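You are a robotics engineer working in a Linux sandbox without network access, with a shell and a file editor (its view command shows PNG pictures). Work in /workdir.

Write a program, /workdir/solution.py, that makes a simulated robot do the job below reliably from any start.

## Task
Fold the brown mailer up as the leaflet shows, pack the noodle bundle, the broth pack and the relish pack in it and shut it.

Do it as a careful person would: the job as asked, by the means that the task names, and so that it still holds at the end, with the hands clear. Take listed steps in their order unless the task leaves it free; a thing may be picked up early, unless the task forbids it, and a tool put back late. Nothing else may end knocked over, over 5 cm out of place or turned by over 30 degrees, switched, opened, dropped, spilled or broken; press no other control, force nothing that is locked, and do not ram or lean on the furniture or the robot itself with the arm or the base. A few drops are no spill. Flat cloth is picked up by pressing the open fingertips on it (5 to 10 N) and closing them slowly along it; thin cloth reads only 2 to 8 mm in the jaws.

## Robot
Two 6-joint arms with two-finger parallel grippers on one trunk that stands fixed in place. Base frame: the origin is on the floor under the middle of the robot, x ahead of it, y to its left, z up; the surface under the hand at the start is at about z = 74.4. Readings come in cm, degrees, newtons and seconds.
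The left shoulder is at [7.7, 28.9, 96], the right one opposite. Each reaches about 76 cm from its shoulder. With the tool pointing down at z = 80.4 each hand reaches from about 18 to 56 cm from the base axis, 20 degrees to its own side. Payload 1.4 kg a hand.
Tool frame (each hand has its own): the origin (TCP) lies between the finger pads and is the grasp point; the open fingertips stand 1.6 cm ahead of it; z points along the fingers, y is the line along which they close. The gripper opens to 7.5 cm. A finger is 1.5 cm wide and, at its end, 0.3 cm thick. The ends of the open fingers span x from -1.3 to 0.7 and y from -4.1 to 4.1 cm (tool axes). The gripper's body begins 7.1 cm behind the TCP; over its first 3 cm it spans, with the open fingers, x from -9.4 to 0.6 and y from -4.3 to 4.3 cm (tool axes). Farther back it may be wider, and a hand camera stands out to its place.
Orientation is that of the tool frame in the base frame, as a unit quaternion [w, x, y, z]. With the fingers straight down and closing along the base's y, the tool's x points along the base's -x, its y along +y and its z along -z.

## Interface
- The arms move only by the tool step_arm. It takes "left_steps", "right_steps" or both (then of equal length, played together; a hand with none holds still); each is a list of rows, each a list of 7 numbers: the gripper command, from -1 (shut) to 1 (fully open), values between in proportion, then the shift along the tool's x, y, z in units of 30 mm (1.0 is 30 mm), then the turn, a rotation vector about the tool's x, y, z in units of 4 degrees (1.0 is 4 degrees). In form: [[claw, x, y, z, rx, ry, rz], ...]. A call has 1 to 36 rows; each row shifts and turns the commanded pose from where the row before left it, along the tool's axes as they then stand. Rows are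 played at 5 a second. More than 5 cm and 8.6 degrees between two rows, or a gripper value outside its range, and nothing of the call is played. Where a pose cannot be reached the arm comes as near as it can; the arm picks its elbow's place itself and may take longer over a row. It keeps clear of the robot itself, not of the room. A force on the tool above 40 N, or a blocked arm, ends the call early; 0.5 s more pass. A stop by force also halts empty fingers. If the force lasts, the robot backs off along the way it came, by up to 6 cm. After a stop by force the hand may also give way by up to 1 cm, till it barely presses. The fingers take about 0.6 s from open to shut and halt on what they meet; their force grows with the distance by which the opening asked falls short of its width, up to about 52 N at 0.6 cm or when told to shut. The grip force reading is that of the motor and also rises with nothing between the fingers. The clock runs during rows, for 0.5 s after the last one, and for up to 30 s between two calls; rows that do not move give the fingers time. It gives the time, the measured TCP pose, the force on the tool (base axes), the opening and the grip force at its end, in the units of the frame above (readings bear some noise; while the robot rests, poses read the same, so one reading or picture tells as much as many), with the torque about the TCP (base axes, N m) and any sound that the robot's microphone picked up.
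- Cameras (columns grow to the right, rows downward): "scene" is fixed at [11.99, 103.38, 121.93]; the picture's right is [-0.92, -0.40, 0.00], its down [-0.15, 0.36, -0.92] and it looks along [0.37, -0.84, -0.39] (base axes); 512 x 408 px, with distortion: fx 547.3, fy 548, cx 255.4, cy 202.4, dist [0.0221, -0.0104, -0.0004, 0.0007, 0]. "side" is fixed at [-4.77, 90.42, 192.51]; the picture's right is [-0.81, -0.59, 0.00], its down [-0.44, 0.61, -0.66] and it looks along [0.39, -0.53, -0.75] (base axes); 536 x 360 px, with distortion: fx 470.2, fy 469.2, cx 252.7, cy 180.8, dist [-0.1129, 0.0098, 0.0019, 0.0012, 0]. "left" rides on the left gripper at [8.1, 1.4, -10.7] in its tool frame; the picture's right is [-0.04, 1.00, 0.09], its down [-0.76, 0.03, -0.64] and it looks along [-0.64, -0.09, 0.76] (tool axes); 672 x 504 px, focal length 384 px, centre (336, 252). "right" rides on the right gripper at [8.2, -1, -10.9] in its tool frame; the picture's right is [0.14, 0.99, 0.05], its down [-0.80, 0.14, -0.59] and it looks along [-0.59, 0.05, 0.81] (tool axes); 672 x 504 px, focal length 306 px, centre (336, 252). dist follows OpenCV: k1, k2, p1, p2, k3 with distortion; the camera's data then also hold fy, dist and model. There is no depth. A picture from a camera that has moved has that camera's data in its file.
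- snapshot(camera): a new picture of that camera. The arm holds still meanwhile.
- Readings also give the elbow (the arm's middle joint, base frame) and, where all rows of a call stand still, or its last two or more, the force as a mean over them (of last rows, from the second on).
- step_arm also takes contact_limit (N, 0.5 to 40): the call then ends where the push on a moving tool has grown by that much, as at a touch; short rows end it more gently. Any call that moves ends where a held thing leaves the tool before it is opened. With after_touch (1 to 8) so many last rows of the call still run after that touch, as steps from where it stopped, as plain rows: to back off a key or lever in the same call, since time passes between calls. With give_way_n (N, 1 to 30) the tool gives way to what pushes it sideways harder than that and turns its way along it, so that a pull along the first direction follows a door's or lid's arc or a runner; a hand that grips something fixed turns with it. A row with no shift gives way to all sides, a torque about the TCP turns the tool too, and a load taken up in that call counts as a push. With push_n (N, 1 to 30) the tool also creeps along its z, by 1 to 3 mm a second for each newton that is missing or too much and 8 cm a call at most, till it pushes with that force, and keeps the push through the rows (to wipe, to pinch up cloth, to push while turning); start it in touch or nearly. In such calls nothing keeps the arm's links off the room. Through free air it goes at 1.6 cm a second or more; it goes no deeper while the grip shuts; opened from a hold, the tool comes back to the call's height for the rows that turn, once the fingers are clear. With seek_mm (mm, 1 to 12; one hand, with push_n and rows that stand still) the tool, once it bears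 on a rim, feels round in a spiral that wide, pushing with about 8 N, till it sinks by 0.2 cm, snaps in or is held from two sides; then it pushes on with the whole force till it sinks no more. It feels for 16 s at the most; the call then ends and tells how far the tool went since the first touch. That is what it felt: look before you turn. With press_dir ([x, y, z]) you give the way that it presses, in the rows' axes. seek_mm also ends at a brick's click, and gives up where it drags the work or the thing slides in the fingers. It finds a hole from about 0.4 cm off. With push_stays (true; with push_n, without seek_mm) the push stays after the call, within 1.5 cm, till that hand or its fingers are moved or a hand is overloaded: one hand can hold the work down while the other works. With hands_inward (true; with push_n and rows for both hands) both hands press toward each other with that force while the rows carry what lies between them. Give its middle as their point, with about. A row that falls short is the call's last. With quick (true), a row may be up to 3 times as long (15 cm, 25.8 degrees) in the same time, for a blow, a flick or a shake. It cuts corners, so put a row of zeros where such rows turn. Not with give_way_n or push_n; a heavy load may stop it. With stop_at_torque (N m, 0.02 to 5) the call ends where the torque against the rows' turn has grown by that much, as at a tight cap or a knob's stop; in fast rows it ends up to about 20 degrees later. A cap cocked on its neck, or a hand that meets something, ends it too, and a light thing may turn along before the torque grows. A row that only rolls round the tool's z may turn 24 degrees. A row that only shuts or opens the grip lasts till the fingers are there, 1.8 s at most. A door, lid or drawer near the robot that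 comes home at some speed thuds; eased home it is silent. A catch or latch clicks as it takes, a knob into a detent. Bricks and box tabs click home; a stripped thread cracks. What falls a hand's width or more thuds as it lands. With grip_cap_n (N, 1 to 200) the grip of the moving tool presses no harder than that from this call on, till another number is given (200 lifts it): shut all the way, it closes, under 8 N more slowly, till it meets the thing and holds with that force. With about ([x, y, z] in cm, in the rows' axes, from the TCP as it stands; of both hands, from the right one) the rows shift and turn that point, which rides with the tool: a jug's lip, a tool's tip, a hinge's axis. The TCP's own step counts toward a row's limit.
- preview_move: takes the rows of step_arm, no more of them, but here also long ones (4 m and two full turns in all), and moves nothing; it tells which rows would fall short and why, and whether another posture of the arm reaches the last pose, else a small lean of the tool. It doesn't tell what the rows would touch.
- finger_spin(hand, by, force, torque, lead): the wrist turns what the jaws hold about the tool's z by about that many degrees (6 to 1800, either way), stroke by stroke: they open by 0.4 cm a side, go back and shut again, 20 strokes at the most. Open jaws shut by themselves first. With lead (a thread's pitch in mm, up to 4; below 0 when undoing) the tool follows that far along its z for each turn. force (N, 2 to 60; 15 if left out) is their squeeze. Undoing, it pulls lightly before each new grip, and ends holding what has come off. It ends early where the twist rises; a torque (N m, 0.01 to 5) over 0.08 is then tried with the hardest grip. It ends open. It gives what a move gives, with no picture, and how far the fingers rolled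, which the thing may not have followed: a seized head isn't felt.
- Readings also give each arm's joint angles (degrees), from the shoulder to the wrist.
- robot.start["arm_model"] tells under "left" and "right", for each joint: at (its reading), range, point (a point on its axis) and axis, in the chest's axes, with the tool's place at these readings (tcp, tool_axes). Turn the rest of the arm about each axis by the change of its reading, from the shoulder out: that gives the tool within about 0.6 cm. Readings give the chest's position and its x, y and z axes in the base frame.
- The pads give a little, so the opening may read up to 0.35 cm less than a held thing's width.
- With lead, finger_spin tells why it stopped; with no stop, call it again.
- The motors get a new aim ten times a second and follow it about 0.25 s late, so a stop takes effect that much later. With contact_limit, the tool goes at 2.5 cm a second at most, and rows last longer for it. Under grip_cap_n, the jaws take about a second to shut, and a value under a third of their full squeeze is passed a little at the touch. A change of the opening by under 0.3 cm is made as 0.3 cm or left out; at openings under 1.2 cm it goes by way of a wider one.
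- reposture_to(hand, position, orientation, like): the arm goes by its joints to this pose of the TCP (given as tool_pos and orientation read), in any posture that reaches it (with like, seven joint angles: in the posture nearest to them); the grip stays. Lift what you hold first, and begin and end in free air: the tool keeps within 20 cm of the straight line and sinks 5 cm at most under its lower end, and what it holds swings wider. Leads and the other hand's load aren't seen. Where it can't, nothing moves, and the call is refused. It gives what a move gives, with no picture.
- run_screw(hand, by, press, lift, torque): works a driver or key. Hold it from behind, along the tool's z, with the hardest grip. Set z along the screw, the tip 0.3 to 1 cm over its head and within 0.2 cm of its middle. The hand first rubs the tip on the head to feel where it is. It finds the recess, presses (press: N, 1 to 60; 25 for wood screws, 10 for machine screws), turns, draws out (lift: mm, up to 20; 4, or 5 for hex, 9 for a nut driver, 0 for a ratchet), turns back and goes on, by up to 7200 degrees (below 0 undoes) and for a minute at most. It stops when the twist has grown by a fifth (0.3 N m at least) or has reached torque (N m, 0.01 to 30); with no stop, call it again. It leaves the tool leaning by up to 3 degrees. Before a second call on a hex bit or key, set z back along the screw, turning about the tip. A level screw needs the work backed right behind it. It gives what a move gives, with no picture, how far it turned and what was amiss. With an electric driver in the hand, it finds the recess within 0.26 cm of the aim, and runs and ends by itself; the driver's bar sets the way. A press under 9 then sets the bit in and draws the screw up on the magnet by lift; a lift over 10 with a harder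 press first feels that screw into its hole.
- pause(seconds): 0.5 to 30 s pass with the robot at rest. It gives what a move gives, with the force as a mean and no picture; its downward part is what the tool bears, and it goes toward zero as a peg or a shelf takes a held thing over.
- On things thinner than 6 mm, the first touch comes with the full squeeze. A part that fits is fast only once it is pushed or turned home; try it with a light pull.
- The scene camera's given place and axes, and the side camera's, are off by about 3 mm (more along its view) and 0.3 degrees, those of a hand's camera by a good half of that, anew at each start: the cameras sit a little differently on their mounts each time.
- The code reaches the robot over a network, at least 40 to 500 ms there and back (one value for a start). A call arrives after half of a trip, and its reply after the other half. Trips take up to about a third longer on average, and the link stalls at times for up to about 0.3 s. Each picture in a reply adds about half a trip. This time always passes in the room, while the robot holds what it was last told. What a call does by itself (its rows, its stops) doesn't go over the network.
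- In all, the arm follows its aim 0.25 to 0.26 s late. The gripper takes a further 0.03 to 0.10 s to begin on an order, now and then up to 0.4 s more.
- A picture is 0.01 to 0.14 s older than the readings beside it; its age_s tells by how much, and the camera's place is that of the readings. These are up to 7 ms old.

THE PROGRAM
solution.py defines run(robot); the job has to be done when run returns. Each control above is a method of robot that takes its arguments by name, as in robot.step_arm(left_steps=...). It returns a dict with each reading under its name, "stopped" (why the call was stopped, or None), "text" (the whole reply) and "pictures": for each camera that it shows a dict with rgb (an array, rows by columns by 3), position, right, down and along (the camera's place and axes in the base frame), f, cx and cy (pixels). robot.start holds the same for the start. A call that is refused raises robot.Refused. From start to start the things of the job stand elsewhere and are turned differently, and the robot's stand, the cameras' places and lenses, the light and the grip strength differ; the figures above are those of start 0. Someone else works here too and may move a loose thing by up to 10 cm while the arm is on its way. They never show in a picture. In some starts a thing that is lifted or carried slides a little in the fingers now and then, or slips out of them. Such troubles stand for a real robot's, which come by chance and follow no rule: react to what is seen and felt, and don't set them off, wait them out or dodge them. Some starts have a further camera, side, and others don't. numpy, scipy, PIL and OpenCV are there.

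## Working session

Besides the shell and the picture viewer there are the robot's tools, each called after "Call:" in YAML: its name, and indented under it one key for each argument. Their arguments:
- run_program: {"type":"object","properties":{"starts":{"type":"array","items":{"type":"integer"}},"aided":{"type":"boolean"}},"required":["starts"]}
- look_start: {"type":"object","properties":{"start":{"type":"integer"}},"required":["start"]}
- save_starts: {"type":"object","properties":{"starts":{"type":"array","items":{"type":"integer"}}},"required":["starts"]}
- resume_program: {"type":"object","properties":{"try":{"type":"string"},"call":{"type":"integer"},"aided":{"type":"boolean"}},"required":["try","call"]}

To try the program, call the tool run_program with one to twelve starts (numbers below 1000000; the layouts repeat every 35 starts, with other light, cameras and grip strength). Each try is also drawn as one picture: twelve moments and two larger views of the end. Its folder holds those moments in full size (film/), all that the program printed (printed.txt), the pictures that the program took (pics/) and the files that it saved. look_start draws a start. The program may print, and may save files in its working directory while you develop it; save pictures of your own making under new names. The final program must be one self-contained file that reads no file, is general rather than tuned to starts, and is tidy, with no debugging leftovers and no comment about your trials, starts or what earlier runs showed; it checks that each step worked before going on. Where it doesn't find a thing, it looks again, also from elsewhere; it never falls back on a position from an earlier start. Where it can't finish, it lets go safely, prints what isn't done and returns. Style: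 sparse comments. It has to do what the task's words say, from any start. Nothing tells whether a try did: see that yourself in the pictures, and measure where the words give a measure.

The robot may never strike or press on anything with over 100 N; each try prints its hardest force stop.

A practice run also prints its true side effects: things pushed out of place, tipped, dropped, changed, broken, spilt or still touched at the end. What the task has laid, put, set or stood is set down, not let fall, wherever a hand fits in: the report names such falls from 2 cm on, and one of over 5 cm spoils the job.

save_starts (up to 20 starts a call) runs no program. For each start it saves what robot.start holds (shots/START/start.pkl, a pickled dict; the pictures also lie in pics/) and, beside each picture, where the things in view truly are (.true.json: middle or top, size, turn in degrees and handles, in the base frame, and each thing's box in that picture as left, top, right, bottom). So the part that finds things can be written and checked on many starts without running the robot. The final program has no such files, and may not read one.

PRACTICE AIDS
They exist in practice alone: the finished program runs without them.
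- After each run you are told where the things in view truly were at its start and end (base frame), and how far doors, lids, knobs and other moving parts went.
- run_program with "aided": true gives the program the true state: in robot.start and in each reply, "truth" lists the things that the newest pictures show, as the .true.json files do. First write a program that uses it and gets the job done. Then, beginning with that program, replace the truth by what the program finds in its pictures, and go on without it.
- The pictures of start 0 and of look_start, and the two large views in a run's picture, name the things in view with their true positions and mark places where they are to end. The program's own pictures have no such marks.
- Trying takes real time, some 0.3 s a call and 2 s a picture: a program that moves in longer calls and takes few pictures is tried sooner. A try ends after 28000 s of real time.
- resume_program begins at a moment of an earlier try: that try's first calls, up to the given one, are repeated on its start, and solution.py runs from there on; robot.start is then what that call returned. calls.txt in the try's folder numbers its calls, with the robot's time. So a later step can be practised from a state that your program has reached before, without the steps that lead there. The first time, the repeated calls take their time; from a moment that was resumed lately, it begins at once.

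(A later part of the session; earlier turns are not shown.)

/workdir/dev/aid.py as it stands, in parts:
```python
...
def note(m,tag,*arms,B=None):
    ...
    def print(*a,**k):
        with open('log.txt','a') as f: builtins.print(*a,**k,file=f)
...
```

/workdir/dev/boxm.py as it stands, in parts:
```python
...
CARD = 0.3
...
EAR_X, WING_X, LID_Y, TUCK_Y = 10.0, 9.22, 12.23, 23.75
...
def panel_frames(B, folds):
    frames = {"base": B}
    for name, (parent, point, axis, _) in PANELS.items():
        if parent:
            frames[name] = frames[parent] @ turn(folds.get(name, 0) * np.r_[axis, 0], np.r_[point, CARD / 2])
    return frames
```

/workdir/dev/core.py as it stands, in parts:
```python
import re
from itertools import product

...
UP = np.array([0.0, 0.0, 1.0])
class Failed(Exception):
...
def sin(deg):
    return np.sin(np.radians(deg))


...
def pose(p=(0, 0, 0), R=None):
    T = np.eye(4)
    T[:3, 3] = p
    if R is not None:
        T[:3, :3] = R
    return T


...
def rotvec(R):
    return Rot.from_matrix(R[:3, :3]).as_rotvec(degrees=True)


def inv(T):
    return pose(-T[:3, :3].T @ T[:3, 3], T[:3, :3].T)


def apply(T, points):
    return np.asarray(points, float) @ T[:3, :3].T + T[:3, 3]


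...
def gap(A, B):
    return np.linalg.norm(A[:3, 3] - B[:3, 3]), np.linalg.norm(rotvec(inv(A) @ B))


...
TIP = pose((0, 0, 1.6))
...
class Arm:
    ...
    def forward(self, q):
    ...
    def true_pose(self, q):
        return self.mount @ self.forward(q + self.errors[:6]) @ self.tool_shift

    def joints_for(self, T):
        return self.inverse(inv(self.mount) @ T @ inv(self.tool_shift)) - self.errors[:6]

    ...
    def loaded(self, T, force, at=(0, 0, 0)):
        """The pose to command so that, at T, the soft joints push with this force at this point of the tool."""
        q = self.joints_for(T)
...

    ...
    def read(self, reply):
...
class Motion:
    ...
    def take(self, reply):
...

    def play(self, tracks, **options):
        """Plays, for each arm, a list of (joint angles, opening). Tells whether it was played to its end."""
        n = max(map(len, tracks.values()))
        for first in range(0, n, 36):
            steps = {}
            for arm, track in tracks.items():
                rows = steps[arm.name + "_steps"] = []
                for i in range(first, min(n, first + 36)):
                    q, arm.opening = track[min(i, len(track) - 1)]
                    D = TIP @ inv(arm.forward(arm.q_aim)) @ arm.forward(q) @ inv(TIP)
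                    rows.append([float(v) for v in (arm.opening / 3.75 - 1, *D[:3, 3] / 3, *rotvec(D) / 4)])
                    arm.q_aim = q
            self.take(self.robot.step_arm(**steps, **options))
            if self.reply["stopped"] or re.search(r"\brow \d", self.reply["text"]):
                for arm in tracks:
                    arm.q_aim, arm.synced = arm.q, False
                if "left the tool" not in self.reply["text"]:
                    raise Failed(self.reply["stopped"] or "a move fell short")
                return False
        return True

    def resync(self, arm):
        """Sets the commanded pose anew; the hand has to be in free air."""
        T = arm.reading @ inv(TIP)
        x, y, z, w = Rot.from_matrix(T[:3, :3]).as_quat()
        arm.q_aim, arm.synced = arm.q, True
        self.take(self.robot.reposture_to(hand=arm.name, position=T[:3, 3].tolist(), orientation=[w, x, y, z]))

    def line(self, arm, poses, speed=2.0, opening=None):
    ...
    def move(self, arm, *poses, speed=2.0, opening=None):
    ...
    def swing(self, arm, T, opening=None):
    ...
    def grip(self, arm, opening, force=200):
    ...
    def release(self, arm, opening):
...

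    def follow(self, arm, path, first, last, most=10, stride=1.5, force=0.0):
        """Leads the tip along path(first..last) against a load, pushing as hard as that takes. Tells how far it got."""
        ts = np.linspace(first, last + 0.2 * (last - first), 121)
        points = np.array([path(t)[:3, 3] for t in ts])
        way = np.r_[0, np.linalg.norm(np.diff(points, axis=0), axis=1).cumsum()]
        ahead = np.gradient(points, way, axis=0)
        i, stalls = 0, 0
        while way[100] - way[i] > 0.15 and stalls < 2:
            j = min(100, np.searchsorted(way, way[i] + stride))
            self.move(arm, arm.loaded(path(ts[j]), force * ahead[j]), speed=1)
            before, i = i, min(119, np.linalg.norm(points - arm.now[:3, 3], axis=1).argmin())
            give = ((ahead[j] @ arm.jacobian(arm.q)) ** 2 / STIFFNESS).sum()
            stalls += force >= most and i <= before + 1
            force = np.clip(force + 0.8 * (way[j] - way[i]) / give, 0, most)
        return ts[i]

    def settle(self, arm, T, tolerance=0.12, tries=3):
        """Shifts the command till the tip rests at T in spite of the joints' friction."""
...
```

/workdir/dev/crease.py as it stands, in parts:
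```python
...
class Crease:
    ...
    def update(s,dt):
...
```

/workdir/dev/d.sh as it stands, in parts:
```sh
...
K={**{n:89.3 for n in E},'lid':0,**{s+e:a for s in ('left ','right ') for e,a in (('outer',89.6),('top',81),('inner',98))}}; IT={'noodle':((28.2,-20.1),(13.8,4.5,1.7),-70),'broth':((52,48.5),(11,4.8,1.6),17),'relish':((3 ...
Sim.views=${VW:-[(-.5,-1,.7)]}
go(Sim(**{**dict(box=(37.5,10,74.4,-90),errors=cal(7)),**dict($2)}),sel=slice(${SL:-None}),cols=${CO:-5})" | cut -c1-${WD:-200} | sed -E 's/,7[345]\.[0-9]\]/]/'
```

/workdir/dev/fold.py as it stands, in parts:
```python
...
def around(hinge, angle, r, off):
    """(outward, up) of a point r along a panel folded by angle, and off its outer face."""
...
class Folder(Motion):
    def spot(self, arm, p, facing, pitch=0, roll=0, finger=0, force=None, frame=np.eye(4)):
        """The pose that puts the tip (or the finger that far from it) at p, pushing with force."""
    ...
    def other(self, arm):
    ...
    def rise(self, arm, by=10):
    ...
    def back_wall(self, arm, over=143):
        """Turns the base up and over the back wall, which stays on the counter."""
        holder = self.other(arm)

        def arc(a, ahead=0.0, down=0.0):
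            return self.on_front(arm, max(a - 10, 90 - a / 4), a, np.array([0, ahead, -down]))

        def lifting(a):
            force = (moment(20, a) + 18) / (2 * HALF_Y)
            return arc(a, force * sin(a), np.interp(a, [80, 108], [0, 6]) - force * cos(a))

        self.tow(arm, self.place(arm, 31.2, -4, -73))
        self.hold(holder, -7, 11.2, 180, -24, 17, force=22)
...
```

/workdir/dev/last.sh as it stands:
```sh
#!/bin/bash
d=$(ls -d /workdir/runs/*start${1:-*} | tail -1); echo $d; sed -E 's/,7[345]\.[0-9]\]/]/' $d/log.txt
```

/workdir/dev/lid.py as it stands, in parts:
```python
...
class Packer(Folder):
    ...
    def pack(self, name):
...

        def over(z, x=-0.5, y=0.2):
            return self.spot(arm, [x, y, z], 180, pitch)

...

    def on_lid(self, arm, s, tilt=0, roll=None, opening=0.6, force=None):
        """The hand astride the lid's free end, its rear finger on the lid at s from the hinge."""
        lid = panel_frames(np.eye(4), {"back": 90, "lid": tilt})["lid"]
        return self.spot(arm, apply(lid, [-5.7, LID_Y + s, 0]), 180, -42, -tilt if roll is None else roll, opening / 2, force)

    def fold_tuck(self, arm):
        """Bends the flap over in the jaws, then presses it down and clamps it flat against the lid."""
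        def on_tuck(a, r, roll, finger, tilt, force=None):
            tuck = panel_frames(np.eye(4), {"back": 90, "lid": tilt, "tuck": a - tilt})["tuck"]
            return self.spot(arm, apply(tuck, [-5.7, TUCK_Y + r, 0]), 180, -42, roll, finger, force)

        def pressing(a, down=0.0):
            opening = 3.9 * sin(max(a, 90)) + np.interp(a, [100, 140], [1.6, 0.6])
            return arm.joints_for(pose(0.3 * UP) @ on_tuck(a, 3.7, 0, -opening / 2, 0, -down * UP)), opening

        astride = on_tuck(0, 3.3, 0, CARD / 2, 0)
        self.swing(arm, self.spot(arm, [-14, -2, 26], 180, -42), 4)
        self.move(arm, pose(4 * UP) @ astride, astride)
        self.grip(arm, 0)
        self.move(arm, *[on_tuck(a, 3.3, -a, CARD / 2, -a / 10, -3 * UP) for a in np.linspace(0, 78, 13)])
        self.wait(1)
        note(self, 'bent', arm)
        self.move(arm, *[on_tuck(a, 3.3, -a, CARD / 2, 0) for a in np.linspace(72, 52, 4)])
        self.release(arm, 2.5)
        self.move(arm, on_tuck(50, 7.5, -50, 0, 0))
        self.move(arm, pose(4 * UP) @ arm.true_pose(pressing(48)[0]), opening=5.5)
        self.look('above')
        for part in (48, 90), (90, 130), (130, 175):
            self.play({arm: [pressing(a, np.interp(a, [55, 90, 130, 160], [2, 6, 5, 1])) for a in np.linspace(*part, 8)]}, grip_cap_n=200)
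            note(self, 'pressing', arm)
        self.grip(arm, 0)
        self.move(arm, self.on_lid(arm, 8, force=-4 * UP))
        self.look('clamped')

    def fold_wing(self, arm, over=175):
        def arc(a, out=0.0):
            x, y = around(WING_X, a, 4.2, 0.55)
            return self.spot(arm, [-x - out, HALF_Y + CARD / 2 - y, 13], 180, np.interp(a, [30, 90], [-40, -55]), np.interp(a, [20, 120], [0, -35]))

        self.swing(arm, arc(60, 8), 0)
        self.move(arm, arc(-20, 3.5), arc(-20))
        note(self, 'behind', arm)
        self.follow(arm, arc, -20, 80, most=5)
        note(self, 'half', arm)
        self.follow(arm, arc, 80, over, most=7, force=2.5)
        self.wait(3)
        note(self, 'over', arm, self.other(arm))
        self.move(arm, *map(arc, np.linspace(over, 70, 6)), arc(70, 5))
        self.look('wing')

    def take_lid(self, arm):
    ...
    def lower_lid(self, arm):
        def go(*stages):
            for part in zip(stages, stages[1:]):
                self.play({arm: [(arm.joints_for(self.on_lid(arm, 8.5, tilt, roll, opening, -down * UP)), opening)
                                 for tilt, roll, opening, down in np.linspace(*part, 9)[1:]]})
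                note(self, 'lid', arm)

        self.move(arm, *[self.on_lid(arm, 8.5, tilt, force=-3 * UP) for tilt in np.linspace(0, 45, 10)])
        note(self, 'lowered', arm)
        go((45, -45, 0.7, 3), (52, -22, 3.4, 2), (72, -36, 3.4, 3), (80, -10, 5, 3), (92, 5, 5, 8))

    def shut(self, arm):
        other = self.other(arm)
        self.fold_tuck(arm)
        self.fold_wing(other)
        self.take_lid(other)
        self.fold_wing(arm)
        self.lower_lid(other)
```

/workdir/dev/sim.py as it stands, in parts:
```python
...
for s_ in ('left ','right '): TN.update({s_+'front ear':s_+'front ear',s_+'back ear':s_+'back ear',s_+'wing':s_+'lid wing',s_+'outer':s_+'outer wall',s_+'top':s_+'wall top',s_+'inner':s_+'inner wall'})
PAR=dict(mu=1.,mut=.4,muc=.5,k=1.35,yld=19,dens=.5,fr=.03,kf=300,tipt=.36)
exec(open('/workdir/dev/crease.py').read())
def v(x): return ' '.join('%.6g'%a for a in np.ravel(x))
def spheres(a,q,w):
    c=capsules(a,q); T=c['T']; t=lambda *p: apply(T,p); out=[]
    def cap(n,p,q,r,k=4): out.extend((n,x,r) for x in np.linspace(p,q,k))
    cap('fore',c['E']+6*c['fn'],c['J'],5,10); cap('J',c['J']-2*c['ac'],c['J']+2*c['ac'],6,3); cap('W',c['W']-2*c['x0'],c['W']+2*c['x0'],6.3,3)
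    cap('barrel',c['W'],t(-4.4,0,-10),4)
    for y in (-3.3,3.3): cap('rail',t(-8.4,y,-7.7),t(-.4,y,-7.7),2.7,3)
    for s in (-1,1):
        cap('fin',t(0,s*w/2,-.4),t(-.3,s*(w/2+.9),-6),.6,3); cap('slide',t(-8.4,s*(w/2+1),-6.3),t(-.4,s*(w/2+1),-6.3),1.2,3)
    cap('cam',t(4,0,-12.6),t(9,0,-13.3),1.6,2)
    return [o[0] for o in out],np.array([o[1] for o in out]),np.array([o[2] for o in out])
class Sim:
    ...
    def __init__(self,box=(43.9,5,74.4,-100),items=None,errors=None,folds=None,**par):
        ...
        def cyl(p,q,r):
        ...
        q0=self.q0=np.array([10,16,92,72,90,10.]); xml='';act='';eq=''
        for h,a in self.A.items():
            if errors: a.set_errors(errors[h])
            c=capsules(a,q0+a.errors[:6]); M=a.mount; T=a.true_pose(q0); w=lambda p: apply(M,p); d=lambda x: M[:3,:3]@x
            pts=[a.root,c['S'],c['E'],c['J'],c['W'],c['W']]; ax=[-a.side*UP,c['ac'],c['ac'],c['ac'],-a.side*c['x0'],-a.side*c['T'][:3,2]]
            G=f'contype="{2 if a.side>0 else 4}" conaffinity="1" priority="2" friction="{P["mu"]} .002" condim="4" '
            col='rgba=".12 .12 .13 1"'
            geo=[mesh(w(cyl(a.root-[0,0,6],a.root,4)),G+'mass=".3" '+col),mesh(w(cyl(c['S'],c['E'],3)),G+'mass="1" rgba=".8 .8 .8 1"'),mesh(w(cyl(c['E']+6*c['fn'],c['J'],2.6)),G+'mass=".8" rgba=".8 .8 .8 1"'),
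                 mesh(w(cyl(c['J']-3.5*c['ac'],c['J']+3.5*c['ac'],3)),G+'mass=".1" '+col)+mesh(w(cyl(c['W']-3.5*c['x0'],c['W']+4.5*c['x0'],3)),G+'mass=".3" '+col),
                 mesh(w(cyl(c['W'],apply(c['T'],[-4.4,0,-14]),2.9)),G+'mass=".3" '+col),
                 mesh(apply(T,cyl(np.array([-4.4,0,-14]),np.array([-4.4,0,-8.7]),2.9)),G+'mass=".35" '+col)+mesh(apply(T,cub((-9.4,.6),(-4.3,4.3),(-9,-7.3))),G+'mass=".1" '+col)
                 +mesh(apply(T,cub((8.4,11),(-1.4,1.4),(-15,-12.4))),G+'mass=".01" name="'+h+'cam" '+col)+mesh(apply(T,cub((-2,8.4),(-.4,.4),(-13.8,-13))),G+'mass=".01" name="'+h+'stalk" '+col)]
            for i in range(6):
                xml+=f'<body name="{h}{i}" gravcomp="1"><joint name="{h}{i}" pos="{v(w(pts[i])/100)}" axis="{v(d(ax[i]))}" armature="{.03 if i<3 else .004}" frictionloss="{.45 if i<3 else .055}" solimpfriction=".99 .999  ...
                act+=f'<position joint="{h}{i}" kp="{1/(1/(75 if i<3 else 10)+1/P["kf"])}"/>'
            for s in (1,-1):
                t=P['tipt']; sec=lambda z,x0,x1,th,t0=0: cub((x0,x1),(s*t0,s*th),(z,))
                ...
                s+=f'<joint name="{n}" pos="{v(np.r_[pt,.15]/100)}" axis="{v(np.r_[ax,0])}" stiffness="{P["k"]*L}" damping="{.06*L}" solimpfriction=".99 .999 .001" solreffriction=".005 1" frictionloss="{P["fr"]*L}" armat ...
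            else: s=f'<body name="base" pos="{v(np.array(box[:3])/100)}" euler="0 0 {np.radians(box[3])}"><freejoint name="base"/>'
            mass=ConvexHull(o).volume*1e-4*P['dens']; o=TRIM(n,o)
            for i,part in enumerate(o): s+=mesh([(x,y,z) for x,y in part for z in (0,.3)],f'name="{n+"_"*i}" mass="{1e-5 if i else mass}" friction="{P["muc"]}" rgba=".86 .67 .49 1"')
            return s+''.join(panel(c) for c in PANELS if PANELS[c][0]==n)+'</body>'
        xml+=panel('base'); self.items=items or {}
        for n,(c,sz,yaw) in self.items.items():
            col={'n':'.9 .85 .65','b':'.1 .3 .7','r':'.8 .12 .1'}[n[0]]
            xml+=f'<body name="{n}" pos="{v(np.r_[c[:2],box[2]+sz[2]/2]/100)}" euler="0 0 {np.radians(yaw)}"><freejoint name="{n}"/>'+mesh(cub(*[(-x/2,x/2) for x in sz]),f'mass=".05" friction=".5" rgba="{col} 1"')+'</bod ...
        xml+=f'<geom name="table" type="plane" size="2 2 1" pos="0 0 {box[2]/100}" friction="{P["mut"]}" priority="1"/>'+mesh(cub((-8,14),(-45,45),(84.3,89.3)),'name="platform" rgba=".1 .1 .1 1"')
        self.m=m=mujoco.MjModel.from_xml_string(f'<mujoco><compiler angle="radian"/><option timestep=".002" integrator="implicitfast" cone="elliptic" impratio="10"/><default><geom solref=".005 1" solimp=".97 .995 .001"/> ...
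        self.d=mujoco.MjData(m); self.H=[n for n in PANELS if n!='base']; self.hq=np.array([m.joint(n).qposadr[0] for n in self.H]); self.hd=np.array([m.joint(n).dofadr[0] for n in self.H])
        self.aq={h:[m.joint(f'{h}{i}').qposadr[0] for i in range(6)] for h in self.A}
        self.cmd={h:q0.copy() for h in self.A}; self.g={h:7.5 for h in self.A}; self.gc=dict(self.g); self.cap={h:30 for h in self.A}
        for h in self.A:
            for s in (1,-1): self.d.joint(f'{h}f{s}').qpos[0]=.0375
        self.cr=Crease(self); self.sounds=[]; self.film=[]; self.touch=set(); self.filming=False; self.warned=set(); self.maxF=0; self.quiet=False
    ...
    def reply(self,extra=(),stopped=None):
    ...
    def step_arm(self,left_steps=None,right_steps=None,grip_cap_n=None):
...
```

```bash
cd /workdir/dev && python3 - <<'E'
s=open('core.py').read()
a=s.index("    def play("); b=s.index("    def resync(")
s=s[:a]+'''    def rows(self, tracks):
        for i in range(max(map(len, tracks.values()))):
            goals = {arm: track[min(i, len(track) - 1)] for arm, track in tracks.items()}
            size = max(np.divide(gap(arm.forward(arm.q_aim), arm.forward(q)), (4, 8)).max() for arm, (q, _) in goals.items())
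            for left in range(int(size) + 1, 0, -1):
                row = {}
                for arm, (goal, arm.opening) in goals.items():
                    q = arm.q_aim + (goal - arm.q_aim) / left
                    D = TIP @ inv(arm.forward(arm.q_aim)) @ arm.forward(q) @ inv(TIP)
                    row[arm.name + "_steps"] = [float(v) for v in (arm.opening / 3.75 - 1, *D[:3, 3] / 3, *rotvec(D) / 4)]
                    arm.q_aim = q
                yield row

    def play(self, tracks, **options):
        """Plays, for each arm, a list of (joint angles, opening). Tells whether it was played to its end."""
        rows = self.rows(tracks)
        while call := list(islice(rows, 36)):
            self.take(self.robot.step_arm(**{key: [row[key] for row in call] for key in call[0]}, **options))
            if self.reply["stopped"] or re.search(r"\\brow \\d", self.reply["text"]):
                for arm in tracks:
                    arm.q_aim, arm.synced = arm.q, False
                if "left the tool" not in self.reply["text"]:
                    raise Failed(self.reply["stopped"] or "a move fell short")
                return False
        return True

'''+s[b:]
s=s.replace("import product","import islice, product")
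open('core.py','w').write(s)
s=open('lid.py').read()
s=s.replace("-a / 10, -3 * UP)","-7, -9 * UP)").replace("CARD / 2, 0) for a in np.linspace(72","CARD / 2, -2, -5 * UP) for a in np.linspace(72")
open('lid.py','w').write(s)
s=open('sim.py').read()
s=s.replace("np.r_[c[:2],box[2]+sz[2]/2]/100","np.r_[c[:2],box[2]+sz[2]/2+(c[3] if len(c)>3 else 0)]/100")
open('sim.py','w').write(s)
s=open('d.sh').read().replace("Sim.views=","IN={n:((40,3,0,z),v[1],-91) for (n,v),z in zip(IT.items(),(.31,2.02,3.63))}\nSim.views=")
open('d.sh','w').write(s)
E
VW="[(-1,-.5,.15,0,0,12)]" CO=6 SL=1,None ./d.sh "shut(R)" "box=(40,3,74.4,-91),folds=K,lock=1,items=IN"
```

```text
look t1 box[40.0,3.0]-91/0 F89 B89 LFe90 RFe90 LBe90 RBe90 Lo90 Lt81 Li98 Ro90 Rt81 Ri98
bent t13 box[40.1,3.0]-91/3 lid-1 tuck83 |r [ 6.1 3.9 17.2] F[ 1 -1 8] w0.25/0 R:tuck
above t20 box[40.4,3.1]-90/0 lid0 tuck45 R:tuck
pressing t22 box[40.4,3.1]-90/0 lid7 tuck88 |r [ 5.9 3.8 17.6] F[ 0 -1 5] R:tuck
pressing t25 box[40.4,3.1]-90/0 tuck120 |r [ 5.9 3.7 15.7] F[ 0 -2 5] R:tuck
pressing t28 box[40.4,3.2]-90/0 lid1 tuck157 |r [ 5.8 5.5 15.8] F[ 1 -1 5] w1.15/0 R:lid R:tuck
clamped t30 box[40.5,3.2]-91/0 tuck179 R:lid R:tuck
behind t35 box[40.5,3.3]-91/0 |l [-12.9 7.8 13.1] F[0 0 0] R:lid R:tuck
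half t44 box[40.1,3.1]-88/0 lid2 Lw70 |l [-10.3 3.4 13.5] F[-3 2 0] L:left wing R:lid R:tuck
over t52 box[41.5,2.5]-94/4 lid7 Lw143 |l [-7.3 4.7 12.9] F[-4 -3 2] |r [ 5.6 5.9 14.6] F[1 1 6] w0.27/0 L:left wing R:lid R:tuck
wing t55 box[41.3,2.4]-92/0 lid2 Lw85 L:left wing R:lid R:tuck
both t60 box[41.4,2.5]-93/0 |l [-5.8 5.8 15.2] F[-1 -1 1] w0.28/0 |r [ 5.7 5.5 15. ] F[1 1 6] w0.27/0 L:lid L:tuck R:lid R:tuck
handed t65 box[41.4,2.4]-92/0 Lw84 L:lid L:tuck R:lid R:tuck
behind t69 box[41.4,2.4]-92/0 |r [13.1 7.7 13.1] F[0 0 0] L:lid L:tuck
half t77 box[41.0,2.7]-94/0 Rw67 |r [10.6 3.3 13.5] F[3 2 1] L:lid L:tuck R:right wing
over t85 box[42.6,3.3]-89/1 lid3 Rw143 |r [ 7.4 4.4 13.4] F[ 3 -4 1] |l [-5.7 5.7 14.6] F[-2 2 5] w0.28/0 L:lid L:tuck R:right wing
wing t88 box[42.4,3.4]-91/0 Rw85 L:lid L:tuck R:right wing
lowered t90 box[42.4,3.4]-91/0 lid45 Lw88 Rw88 |l [-5.8 -0.3 12.2] F[0 0 2] w0.28/0 L:lid L:tuck
lid t92 box[42.5,3.3]-91/0 lid47 tuck124 |l [-5.8 -1.8 11.6] F[0 1 2] L:lid L:tuck
lid t94 box[42.6,3.3]-91/0 lid70 tuck119 |l [-5.8 -3.6 8.3] F[1 0 2] L:lid L:tuck
lid t97 box[42.6,3.3]-90/0 lid81 tuck107 Lw89 Rw89 |l [-5.9 -4.8 7.6] F[0 1 2] L:lid L:tuck
lid t99 box[42.5,3.4]-90/0 lid95 |l [-5.9 -5.1 6.1] F[0 0 7] L:lid
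```

```bash
cd /workdir/dev && python3 - <<'E'
s=open('lid.py').read()
s=s.replace("x, y = around(WING_X, a, 4.2, 0.55)","x, y = around(WING_X, a, 4.3, 0.55 - np.interp(a, [0, 40, 175], [0, 0.7, 1.8]))")
s=s.replace("(92, 5, 5, 8))\n","(92, 5, 5, 8))\n        self.rise(arm, 5)\n        self.look('shut')\n")
open('lid.py','w').write(s)
E
VW="[(-1,-.5,.15,0,0,12)]" CO=6 SL=1,None ./d.sh "pack('noodle') pack('broth') pack('relish') shut(R)" "box=(41.6,4.4,74.4,-93),folds=K,lock=1,items=IT"
```

```text
look t1 box[41.6,4.4]-93/0 F89 B89 LFe90 RFe90 LBe90 RBe90 Lo90 Lt81 Li98 Ro90 Rt81 Ri98
picked t10 box[41.5,4.4]-93/0 |r [ 25.1 -12. 0.4] F[0 0 1] w4.49/0 R:noodle
down t18 box[41.5,4.4]-93/0 |r [0.4 0.3 0.7] F[0 0 1] w4.50/0 R:noodle
packed t24 box[41.5,4.4]-93/0 R:noodle
   noodle [0.3 0.3 0.4] 0 broth [-45.3   8.1   0. ] 105 relish [44.5 -0.3 -0. ] -63
picked t30 box[41.5,4.4]-93/0 |l [-45.3 8.3 0.6] F[0 0 0] w4.79/0 L:broth
down t40 box[41.5,4.4]-93/0 |l [-0.3 0.1 2.5] F[-1 -1 3] w4.79/0 L:broth
packed t45 box[41.5,4.4]-93/0 L:broth
   noodle [0.4 0.3 0.4] 0 broth [-0.4  0.2  2. ] 0 relish [45.3 -0.2 -0. ] -67
picked t53 box[41.5,4.4]-93/0 |r [45.2 -0.1 0.5] F[0 0 1] w4.19/0 R:relish
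down t61 box[41.5,4.4]-93/0 |r [0.4 0.3 4.1] F[0 0 0] w4.20/0 R:relish
packed t67 box[41.5,4.4]-93/0 R:relish
   noodle [0.3 0.3 0.3] 0 broth [-0.4  0.2  2. ] 0 relish [0.7 0.2 3.7] 0
bent t77 box[42.3,4.2]-93/1 lid-1 tuck81 |r [ 6.1 3.3 17.4] F[ 1 -1 8] w0.24/0 R:tuck
above t85 box[42.3,4.3]-93/0 lid0 tuck44 R:tuck
pressing t87 box[42.4,4.3]-93/0 lid1 tuck99 |r [ 5.8 3.4 17.1] F[-1 -2 3] R:tuck
pressing t90 box[42.4,4.2]-92/0 tuck120 |r [ 5.8 3.9 15.7] F[ 0 -1 5] R:lid R:tuck
pressing t93 box[42.4,4.3]-92/0 tuck157 |r [ 5.7 5.4 15.9] F[ 1 -1 4] w1.15/0 R:lid R:tuck
clamped t95 box[42.4,4.4]-93/0 tuck179 R:lid R:tuck
behind t99 box[42.4,4.4]-93/0 |l [-13.1 7.9 13. ] F[0 0 0] R:lid R:tuck
half t109 box[42.1,4.3]-91/0 lid2 Lw86 |l [-9.5 3. 13.4] F[-3 2 -1] L:left wing R:lid R:tuck
over t117 box[44.2,3.4]-97/4 lid7 Lw144 |l [-7.3 4.5 12.7] F[-3 -4 2] |r [ 5.5 5.7 14.8] F[1 2 5] w0.27/0 L:left wing R:lid R:tuck
wing t120 box[43.9,3.3]-95/0 lid3 Lw86 L:left wing R:lid R:tuck
both t124 box[44.0,3.5]-96/0 |l [-5.7 5.7 15.2] F[-1 -2 0] w0.27/0 |r [ 5.6 5.4 15.1] F[1 2 6] w0.27/0 L:lid L:tuck R:lid R:tuck
handed t130 box[43.9,3.3]-95/0 lid1 Lw85 L:lid L:tuck R:lid R:tuck
behind t134 box[43.9,3.3]-95/0 |r [13.2 7.7 13.1] F[0 0 0] L:lid L:tuck
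half t142 box[43.6,3.6]-96/0 Rw85 |r [ 9.7 2.9 13.4] F[ 3 2 -1] L:lid L:tuck R:right wing
over t150 box[46.0,4.5]-91/1 lid4 Rw146 |r [ 7.3 4.3 12.9] F[ 3 -5 2] |l [-5.6 5.5 14.6] F[-2 2 4] w0.27/0 L:lid L:tuck R:right wing
wing t153 box[45.5,4.4]-93/0 lid3 Rw87 L:lid L:tuck R:right wing
lowered t156 box[45.4,4.4]-94/0 lid45 Lw88 Rw88 |l [-5.8 -0.3 12.2] F[0 0 3] w0.28/0 L:lid L:tuck
lid t158 box[45.6,4.3]-94/0 lid47 tuck124 |l [-5.8 -1.8 11.7] F[0 0 3] L:lid L:tuck
lid t160 box[45.6,4.3]-94/0 lid71 tuck118 |l [-5.8 -3.7 8.3] F[1 0 2] L:lid L:tuck
lid t162 box[45.6,4.3]-93/0 lid81 tuck107 Lw89 Rw89 |l [-5.8 -4.8 7.6] F[0 1 2] L:lid L:tuck
lid t164 box[45.6,4.3]-93/0 lid94 |l [-6. -5.2 6.1] F[0 0 7] L:lid
shut t165 box[45.5,4.3]-92/0 lid65 L:lid
```

```bash
cd /workdir/dev && python3 - <<'E'
s=open('core.py').read()
s=s.replace("stride=1.5, force=0.0):","stride=1.5, force=0.0, brace=None):")
s=s.replace("""            self.move(arm, arm.loaded(path(ts[j]), force * ahead[j]), speed=1)
""","""            goals = {arm: arm.loaded(path(ts[j]), force * ahead[j])}
            goals.update({holder: holder.loaded(T, -0.7 * force * ahead[j]) for holder, T in (brace or {}).items()})
            self.play({mover: self.line(mover, [T], 1) for mover, T in goals.items()})
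""")
open('core.py','w').write(s)
s=open('lid.py').read()
s=s.replace("[0, 40, 175], [0, 0.7, 1.8]","[0, 40, 175], [0, 0.4, 0.8]")
s=s.replace("""        self.follow(arm, arc, -20, 80, most=5)""","""        holder = self.other(arm)
        brace = {holder: holder.aim}
        self.follow(arm, arc, -20, 80, most=5, stride=2, brace=brace)""").replace("most=7, force=2.5)","most=7, force=2.5, brace=brace)")
s=s.replace("self.move(arm, *map(arc, np.linspace(over, 70, 6)), arc(70, 5))","""self.play({arm: self.line(arm, [*map(arc, np.linspace(over, 70, 6)), arc(70, 5)]),
                   holder: self.line(holder, brace.values())})""")
open('lid.py','w').write(s)
E
./d.sh "shut(R)" "box=(40,3,74.4,-91),folds=K,lock=1,items=IN" | grep -E "^(over|wing|FAIL|shut)|Error"
printf "040_start7\nleave_front(R) park(L) pack('noodle') pack('broth') pack('relish') shut(R)" > cfg.txt
```

```text
over t51 box[41.8,2.6]-94/3 lid5 Lw147 |l [-7. 4.5 12.9] F[-3 -4 2] |r [ 5.7 5.6 14.8] F[0 2 6] w0.27/0 L:left wing R:lid R:tuck
wing t53 box[41.5,2.4]-92/0 lid2 Lw87 L:left wing R:lid R:tuck
over t82 box[42.9,3.3]-88/0 Rw147 |r [ 7.2 4.5 13.2] F[ 3 -5 2] |l [-5.7 5.5 14.5] F[0 3 5] w0.27/0 L:lid L:tuck R:right wing
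wing t85 box[42.6,3.5]-91/0 lid2 Rw87 L:lid L:tuck R:right wing
shut t98 box[42.5,3.5]-89/0 lid65 L:lid
```

Call:
resume_program:
  try: "040_start7"
  call: 218
  aided: true

```text
start 7: the program ran to its end; ended at 622 s after 103 calls; force stops 0; side effects: broth pack was let fall 4 cm into its place; picture: runs/041_start7/film.png
truly, at the start (base frame, cm): brown mailer middle [38.1, 10.5, 75.0], turned -102.0 degrees; noodle bundle middle [30.3, -18.6, 75.7], turned -50.0 degrees; brown mailer inside top [38.5, 10.4, 75.1], turned -102.0 degrees; broth pack middle [52.0, 48.5, 75.6], turned 17.0 degrees; relish pack middle [38.9, -39.1, 75.6], turned -151.0 degrees; brown mailer right inner wall middle [33.7, -9.5, 75.0], turned to 0.0 degrees (shut 90.0, open 0.0); brown mailer right wall top middle [34.5, -6.1, 75.0], turned to 0.0 degrees (shut 90.0, open 0.0); brown mailer right outer wall middle [35.2, -2.7, 75.0], turned to -0.0 degrees (shut 90.0, open 0.0); brown mailer right front ear middle [26.7, 0.0, 75.0], turned to -0.0 degrees (shut 90.0, open 0.0); brown mailer right back ear middle [44.1, -3.8, 75.0], turned to 0.0 degrees (shut 90.0, open 0.0); brown mailer front wall middle [29.3, 12.4, 75.0], turned to 0.0 degrees (shut 90.0, open 0.0); brown mailer left front ear middle [32.1, 24.7, 75.0], turned to -0.0 degrees (shut 90.0, open 0.0); brown mailer left outer wall middle [41.0, 23.6, 75.0], turned to -0.0 degrees (shut 90.0, open 0.0); brown mailer right lid wing middle [53.2, -4.7, 75.0], turned to 0.0 degrees (shut 90.0, open 0.0); brown mailer left wall top middle [41.7, 27.0, 75.0], turned to 0.0 degrees (shut 90.0, open 0.0); brown mailer back wall middle [47.0, 8.5, 75.0], turned to -0.0 degrees (shut 90.0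, open 0.0)
truly, at the end (base frame, cm): brown mailer middle [32.5, 9.7, 75.0], turned -81.0 degrees; noodle bundle middle [31.6, 8.5, 76.0], turned -81.0 degrees; brown mailer inside top [32.9, 9.8, 75.1], turned -81.0 degrees; broth pack middle [35.7, 9.1, 76.8], turned -81.0 degrees; relish pack middle [30.8, 9.5, 77.6], turned -82.0 degrees; brown mailer left lid wing middle [32.4, 21.4, 85.4], turned to -8.6 degrees (shut 90.0, open 0.0); brown mailer lid middle [34.0, 10.0, 85.1], turned to 47.0 degrees (shut 90.0, open 0.0); brown mailer left wall top middle [31.0, 19.6, 81.3], turned to 94.9 degrees (shut 90.0, open 0.0); brown mailer left back ear middle [34.2, 20.1, 77.9], turned to 89.5 degrees (shut 90.0, open 0.0); brown mailer left inner wall middle [31.1, 19.3, 78.1], turned to 84.5 degrees (shut 90.0, open 0.0); brown mailer back wall middle [38.3, 10.6, 78.1], turned to 91.2 degrees (shut 90.0, open 0.0); brown mailer left outer wall middle [30.9, 20.0, 78.2], turned to 89.6 degrees (shut 90.0, open 0.0); brown mailer right lid wing middle [35.9, -1.4, 85.4], turned to -8.9 degrees (shut 90.0, open 0.0); brown mailer tuck flap middle [27.0, 8.9, 88.8], turned to 44.0 degrees (shut 90.0, open 0.0); brown mailer left front ear middle [27.7, 19.1, 78.0], turned to 89.5 degrees (shut 90.0, open 0.0); brown mailer right wall top middle [34.0, -0.2, 81.3], turned to 94.6 degrees (shut 90.0, open 0.0)
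truly, parts that move: brown mailer right inner wall turns from 90 (shut) to 0 (open) degrees: 0 at the start, 0 to 98 on the way, 97.9 at the end; brown mailer right wall top turns from 90 (shut) to 0 (open) degrees: 0 at the start, 0 to 94.6 on the way, 94.6 at the end; brown mailer right outer wall turns from 90 (shut) to 0 (open) degrees: -0 at the start, -0 to 89.6 on the way, 89.6 at the end; brown mailer right front ear turns from 90 (shut) to 0 (open) degrees: -0 at the start, -0 to 89.5 on the way, 89.5 at the end; brown mailer right back ear turns from 90 (shut) to 0 (open) degrees: 0 at the start, 0 to 0 on the way, 0 at the end; brown mailer front wall turns from 90 (shut) to 0 (open) degrees: 0 at the start, 0 to 91 on the way, 89.5 at the end; brown mailer left front ear turns from 90 (shut) to 0 (open) degrees: -0 at the start, -0 to 90.1 on the way, 89.5 at the end; brown mailer left outer wall turns from 90 (shut) to 0 (open) degrees: -0 at the start, -0 to 90.4 on the way, 89.6 at the end
```

```bash
cd /workdir/dev && ./last.sh
```

```text
/workdir/runs/041_start7
resumed 0.030000000000002913
look t421 box[41.6,4.4]-93/0 F89 B89 LFe90 RFe90 LBe90 Lo90 Lt82 Li97 Ro90 Rt81 Ri98
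picked t438 box[41.6,4.4]-93/0 |r [ 25.2 -12.3 0.4] F[0 2 2] w4.46/5
  !! 446 the right forearm leant on something, up to 8 N
down t448 box[41.7,4.3]-93/0 lid-6 |r [ 1. -0.6 0.6] F[0 0 6] w4.46/6
packed t454 box[42.1,4.5]-94/0 lid-1
   noodle [ 0.9 -0.6  0.3] 0 broth [-44.6   6.5   0. ] 111 relish [43.7  0.2  0. ] -57
picked t464 box[42.1,4.5]-94/0 |l [-44.6 6.5 0.5] F[-1 -1 1] w4.82/5
  !! 474 the left forearm leant on something, up to 6 N
  !! 475 the left forearm leant on something, up to 9 N
  !! 477 the left forearm leant on something, up to 13 N
down t477 box[42.3,4.5]-95/4 lid-3 |l [0.6 3.1 4.6] F[ 1 -1 2] w4.82/6
  !! 478 the left forearm leant on something, up to 7 N
packed t484 box[43.1,4.7]-98/0 lid-1
   noodle [ 0.8 -0.7  0.3] 1 broth [0.9 3.2 1.3] 0 relish [44.   1.9  0. ] -53
picked t495 box[43.1,4.7]-98/0 |r [44. 1.6 0.5] F[0 1 2] w4.16/6
down t505 box[43.1,4.7]-98/0 lid-2 |r [-0.4 0.9 4.7] F[0 0 1] w4.16/6
packed t512 box[43.1,4.7]-98/0 lid-2
   noodle [ 0.8 -0.7  0.3] 1 broth [0.9 3.2 1.3] 0 relish [-0.4 -0.4  3. ] 0
bent t525 box[43.2,4.8]-98/4 tuck84 |r [ 6.1 4.1 17.8] F[1 0 9] w0.20/56
above t534 box[43.1,4.9]-98/0 tuck46
pressing t536 box[43.1,4.9]-99/0 lid15 B91 |r [ 6.3 5.6 17.7] F[2 0 7]
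pressing t539 box[43.3,5.2]-98/0 lid17 |r [ 6.4 4.5 17.5] F[ 4 0 13]
pressing t541 box[43.5,5.5]-98/0 B90 lid1 |r [ 6.1 6.4 18.1] F[ 4 -1 9]
clamped t544 box[43.5,5.5]-98/0 B91 lid10
behind t549 box[43.4,5.5]-98/0 |l [-13.1 7.9 12.7] F[-2 5 0]
half t557 box[41.3,4.7]-90/0 Lw3 |l [-10.4 5.5 13.2] F[-1 2 2]
over t566 box[40.4,3.4]-93/0 lid7 Lw-1 |l [-7.1 9.1 13.2] F[-1 -1 0] |r [ 5.6 6.8 12.4] F[ 0 0 -2]
wing t569 box[39.6,3.5]-89/0 lid6 Lw2
both t574 box[40.5,3.7]-95/0 |l [-5.6 4.7 18. ] F[-2 -2 8] |r [ 5.7 7. 12.4] F[1 1 1]
handed t581 box[39.9,4.1]-99/0 lid15
behind t586 box[39.8,4.1]-99/0 |r [13.3 7.8 13.1] F[ 1 -2 0]
half t593 box[37.6,5.3]-104/0 lid10 Rw6 |r [10.3 5.6 13.6] F[1 2 2]
over t603 box[37.0,8.6]-100/0 lid6 Rw2 |r [ 8.8 9.4 13.1] F[ 1 -1 1] |l [-2.7 7.2 13.5] F[ 1 -2 0]
wing t606 box[36.7,8.6]-102/0
lowered t609 box[34.8,8.9]-93/0 Lt84 Li96 lid35 Rw-1 |l [-5.5 3.4 13.1] F[1 0 5]
lid t612 box[33.8,9.5]-87/0 Lt89 Li90 Rt84 lid40 Rw-3 |l [-4.8 3.3 11.9] F[ 1 -1 2]
lid t614 box[33.8,9.5]-87/0 Lt95 Li84 lid57 Lw-2 Rw-10 |l [-4.9 2.9 10.2] F[2 2 6]
lid t617 box[32.8,9.7]-83/0 lid66 Lw-8 Rw-14 |l [-4.4 3.6 9.2] F[1 2 7]
lid t620 box[32.8,9.7]-83/0 lid86 tuck44 Lw-24 Rw-24 |l [-4.4 3.5 7. ] F[1 1 8]
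shut t622 box[32.5,9.7]-81/0 Rt95 lid47 Lw-9 Rw-9
```

```bash
cd /workdir && ls runs/041_start7/film; cat > dev/fm.py <<'E'
import sys,glob,cv2,numpy as np
# fm.py run idx,idx x0 y0 x1 y1 scale
F=sorted(glob.glob(f'/workdir/runs/{int(sys.argv[1]):03d}_*/film/*.png')); I=[cv2.imread(F[int(i)]) for i in sys.argv[2].split(',')]
x0,y0,x1,y1,k=map(float,sys.argv[3:8]) if len(sys.argv)>3 else (0,0,1,1,1); h,w=I[0].shape[:2]
cv2.imwrite('/tmp/a.png',cv2.resize(np.hstack([i[int(y0*h):int(y1*h),int(x0*w):int(x1*w)] for i in I]),None,fx=k,fy=k,interpolation=cv2.INTER_AREA)); print(w,h)
E
python3 dev/fm.py 41 3,6,7 .1 .1 .8 .9 .9
```

```text
00_359s.png
01_381s.png
02_403s.png
03_425s.png
04_448s.png
05_474s.png
06_503s.png
07_530s.png
08_559s.png
09_589s.png
10_622s.png
11_622s.png
640 400
```

View /tmp/a.png

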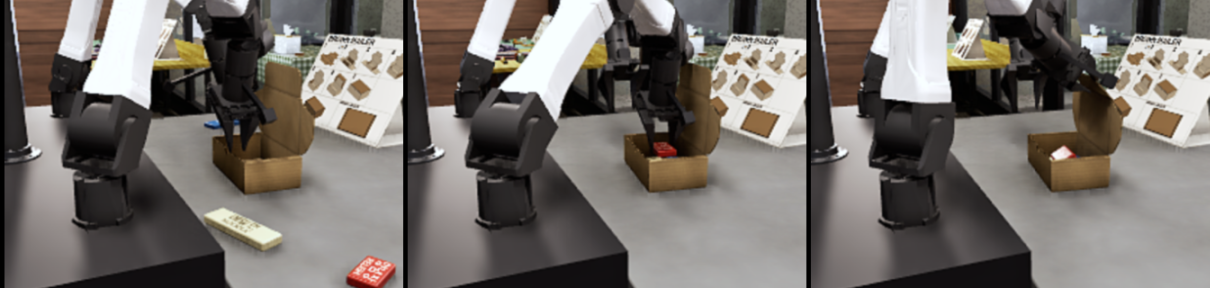

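```bash
cd /workdir && python3 dev/fm.py 41 3,4,5,8 .42 .08 .68 .6 1.9
```

```text
640 400
```

View /tmp/a.png

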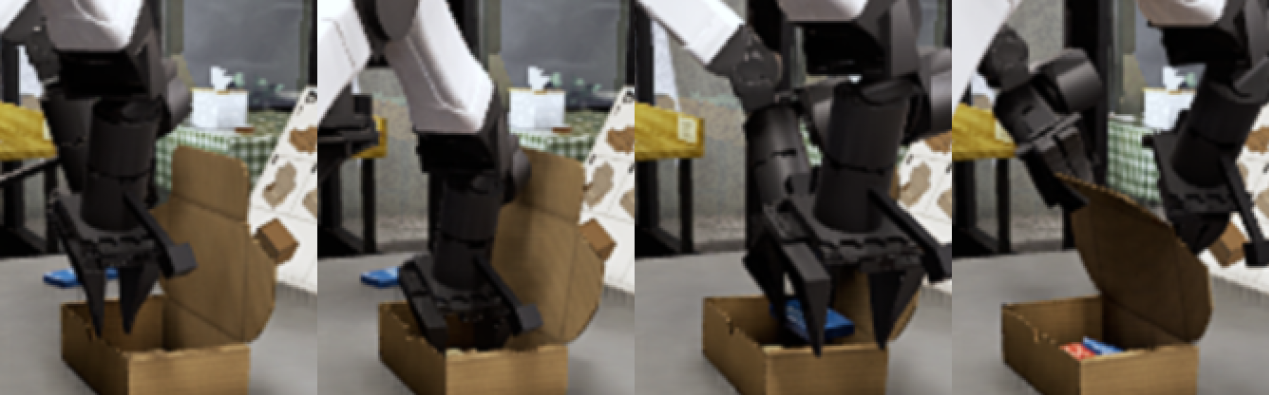

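```bash
cd /workdir/dev && python3 - <<'E'
s=open('sim.py').read()
s=s.replace("cyl(c['W']-3.5*c['x0'],c['W']+4.5*c['x0'],3)","cyl(c['W']-8.5*c['x0'],c['W']+3.5*c['x0'],3)").replace("cap('W',c['W']-2*c['x0'],c['W']+2*c['x0'],6.3,3)","cap('W',c['W']-6.5*c['x0'],c['W']+1*c['x0'],5.3,4)").replace("PAR=dict(mu=1.,","PAR=dict(mu=.6,")
open('sim.py','w').write(s)
s=open('lid.py').read()
a=s.index("        def over(z, x"); b=s.index("    def on_lid(")
s=s[:a]+'''        def over(z, x=-0.5, y=0.0, roll=-11):
            return self.spot(arm, [x, y, z], 180, pitch, roll)

        self.swing(arm, over(10, -20, -5, -14))
        self.move(arm, over(10, -3, -4, -14), over(8), over(z + 1.2))
        self.settle(arm, over(z + 1.2), 0.25, 1)
        self.move(arm, pose(-1.5 * UP) @ arm.aim, speed=0.7)
        note(self, 'down', arm)
        self.release(arm, arm.width + 0.8)
        self.move(arm, over(z + 1), over(8), over(10, -3, -4, -14), over(10, -20, -5, -14))
        self.look('packed')

'''+s[b:]
a=s.index("        def on_tuck("); b=s.index("    def fold_wing(")
s=s[:a]+'''        clamp = self.other(arm)

        def on_tuck(arm, a, tilt, r, roll, finger, down=0.0):
            tuck = panel_frames(np.eye(4), {"back": 90, "lid": tilt, "tuck": a - tilt})["tuck"]
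            return self.spot(arm, apply(tuck, [-5.7, TUCK_Y + r, 0]), 180, -42, roll, finger, -down * UP)

        def pressing(a, down=0.0):
            opening = 4 * sin(max(a, 90)) + np.interp(a, [100, 140], [1.6, 0.6])
            return clamp.joints_for(pose(0.3 * UP) @ on_tuck(clamp, a, 0, 3.8, 0, -opening / 2, down)), opening

        astride = on_tuck(arm, 0, 0, 3.3, 0, CARD / 2)
        self.swing(arm, self.spot(arm, [-15, -2, 26], 180, -42), 4)
        self.move(arm, pose(4 * UP) @ astride, astride)
        self.grip(arm, 0)
        self.move(arm, *[on_tuck(arm, a, -7, 3.3, -a, CARD / 2, 9) for a in np.linspace(0, 78, 13)])
        note(self, 'bent', arm)
        self.swing(clamp, self.spot(clamp, [-15, 0, 24], 180, -42), 5.6)
        self.move(clamp, pose(3 * UP) @ clamp.true_pose(pressing(80)[0]))
        self.play({clamp: [pressing(80), pressing(83, 3), pressing(86, 6)]})
        note(self, 'on tuck', clamp)
        self.release(arm, 3)
        self.move(arm, on_tuck(arm, 82, 0, 9, -75, 0), self.spot(arm, [-16, -2, 17], 180, -45, -35))
        note(self, 'left', clamp)
        for part in (86, 130), (130, 175):
            self.play({clamp: [pressing(a, np.interp(a, [90, 130, 160], [7, 6, 1])) for a in np.linspace(*part, 8)]}, grip_cap_n=200)
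            note(self, 'pressing', clamp)
        self.grip(clamp, 0)
        self.move(clamp, self.on_lid(clamp, 8.5, force=-7 * UP))
        self.look('clamped')

'''+s[b:]
s=s[:s.index("    def shut(")]+'''    def shut(self, arm):
        other = self.other(arm)
        self.fold_tuck(arm)
        self.fold_wing(arm)
        self.take_lid(arm)
        self.fold_wing(other)
        self.lower_lid(arm)
'''
open('lid.py','w').write(s)
E
VW="[(-1,-.5,.15,0,0,12)]" CO=6 SL=1,None ./d.sh "pack('noodle') pack('broth') pack('relish') shut(R)" "box=(41.6,4.4,74.4,-93),folds=K,lock=1,items=IT"
```

```text
look t1 box[41.6,4.4]-93/0 F89 B89 LFe90 RFe90 LBe90 RBe90 Lo90 Lt81 Li98 Ro90 Rt81 Ri98
picked t10 box[41.5,4.4]-93/0 |r [ 25.1 -12. 0.4] F[0 0 1] w4.49/0 R:noodle
down t18 box[41.5,4.4]-93/0 |r [ 0.4 -0. 1. ] F[1 0 1] w4.49/0 R:noodle
packed t23 box[41.5,4.4]-93/0 R:noodle
   noodle [0.3 0.  0.4] -0 broth [-45.3   8.1   0. ] 105 relish [44.5 -0.3 -0. ] -63
picked t30 box[41.5,4.4]-93/0 |l [-45.3 8.3 0.6] F[0 0 0] w4.80/0 L:broth
down t40 box[41.5,4.4]-93/0 |l [-0.5 0.2 2.9] F[-1 0 3] w4.79/0 L:broth
packed t46 box[41.5,4.4]-93/0 L:broth
   noodle [0.3 0.1 0.4] -0 broth [-0.6  0.4  2. ] 1 relish [45.3 -0.3 -0. ] -67
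picked t54 box[41.5,4.4]-93/0 |r [45.3 -0.1 0.5] F[0 0 1] w4.19/0 R:relish
down t62 box[41.5,4.4]-93/0 |r [ 0.3 -0.1 4.3] F[ 1 -1 3] w4.19/0 R:relish
packed t68 box[41.5,4.4]-93/0 R:relish
   noodle [0.3 0.1 0.4] -0 broth [-0.6  0.4  2. ] 1 relish [0.6 0.  3.7] -0
bent t78 box[41.7,4.3]-92/2 tuck82 |r [ 6.1 3.8 17.1] F[ 1 -1 9] w0.25/0 R:tuck
on tuck t83 box[41.7,4.3]-92/0 lid-3 tuck83 |l [-6. 4.7 18.9] F[-2 -1 8] L:tuck R:tuck
left t89 box[41.8,4.3]-92/0 lid5 tuck86 |l [-6. 3.8 18. ] F[ 0 -1 4] L:tuck R:tuck
pressing t91 box[41.8,4.3]-92/0 lid6 tuck121 |l [-6.1 3.4 15.5] F[ 0 -2 5] L:tuck
pressing t93 box[41.8,4.2]-92/0 lid1 tuck162 |l [-6. 5.4 15.4] F[-1 -1 4] w1.13/0 L:lid L:tuck
clamped t96 box[41.8,4.2]-93/0 tuck179 L:lid L:tuck
behind t100 box[41.8,4.2]-93/0 |r [13.2 7.7 13.1] F[0 0 0] L:lid L:tuck
half t107 box[41.6,4.4]-94/0 Rw79 |r [10. 2.8 13.4] F[3 2 0] L:lid L:tuck R:right wing
over t114 box[42.9,4.9]-89/3 lid5 Rw148 |r [ 7. 4.6 12.8] F[ 3 -6 2] |l [-5.9 5.6 14.2] F[-1 4 8] w0.27/0 L:lid L:tuck R:right wing
wing t117 box[42.5,5.1]-91/0 lid2 Rw88 L:lid L:tuck R:right wing
both t122 box[42.6,5.0]-91/0 |r [ 5.8 5.8 15.2] F[ 1 -2 0] w0.27/0 |l [-5.9 5.5 14.6] F[-1 2 6] w0.28/0 L:lid L:tuck R:lid R:tuck
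handed t128 box[42.6,5.1]-91/0 Rw87 L:lid L:tuck R:lid R:tuck
behind t131 box[42.6,5.1]-91/0 |l [-13.1 7.9 13. ] F[0 0 0] R:lid R:tuck
half t138 box[42.0,5.0]-89/0 Lw79 |l [-10. 3.2 13.5] F[-3 2 0] L:left wing R:lid R:tuck
over t146 box[44.0,4.1]-95/0 Lw144 |l [-7.3 4.3 13.2] F[-3 -4 1] |r [ 5.6 5.4 14.5] F[1 3 4] w0.27/0 L:left wing R:lid R:tuck
wing t149 box[43.8,4.0]-93/0 Lw86 L:left wing R:lid R:tuck
lowered t152 box[43.8,3.9]-93/0 lid45 Lw88 Rw88 |r [ 5.8 -0.3 12.1] F[ 0 -1 3] w0.28/0 R:lid R:tuck
lid t154 box[43.8,4.0]-93/0 lid48 tuck124 |r [ 5.7 -1.9 11.5] F[0 1 2] R:lid R:tuck
lid t156 box[43.8,4.1]-93/0 lid72 tuck119 |r [ 5.8 -3.6 8.1] F[-1 0 2] R:lid R:tuck
lid t158 box[43.8,4.1]-94/0 lid80 tuck107 Lw89 Rw90 |r [ 5.9 -4.7 7.6] F[0 1 2] R:lid R:tuck
lid t160 box[43.8,4.0]-94/0 lid95 |r [ 6.3 -5.5 5.9] F[1 0 8] R:lid
shut t162 box[43.8,4.0]-95/0 lid67 Rw89 R:lid
```

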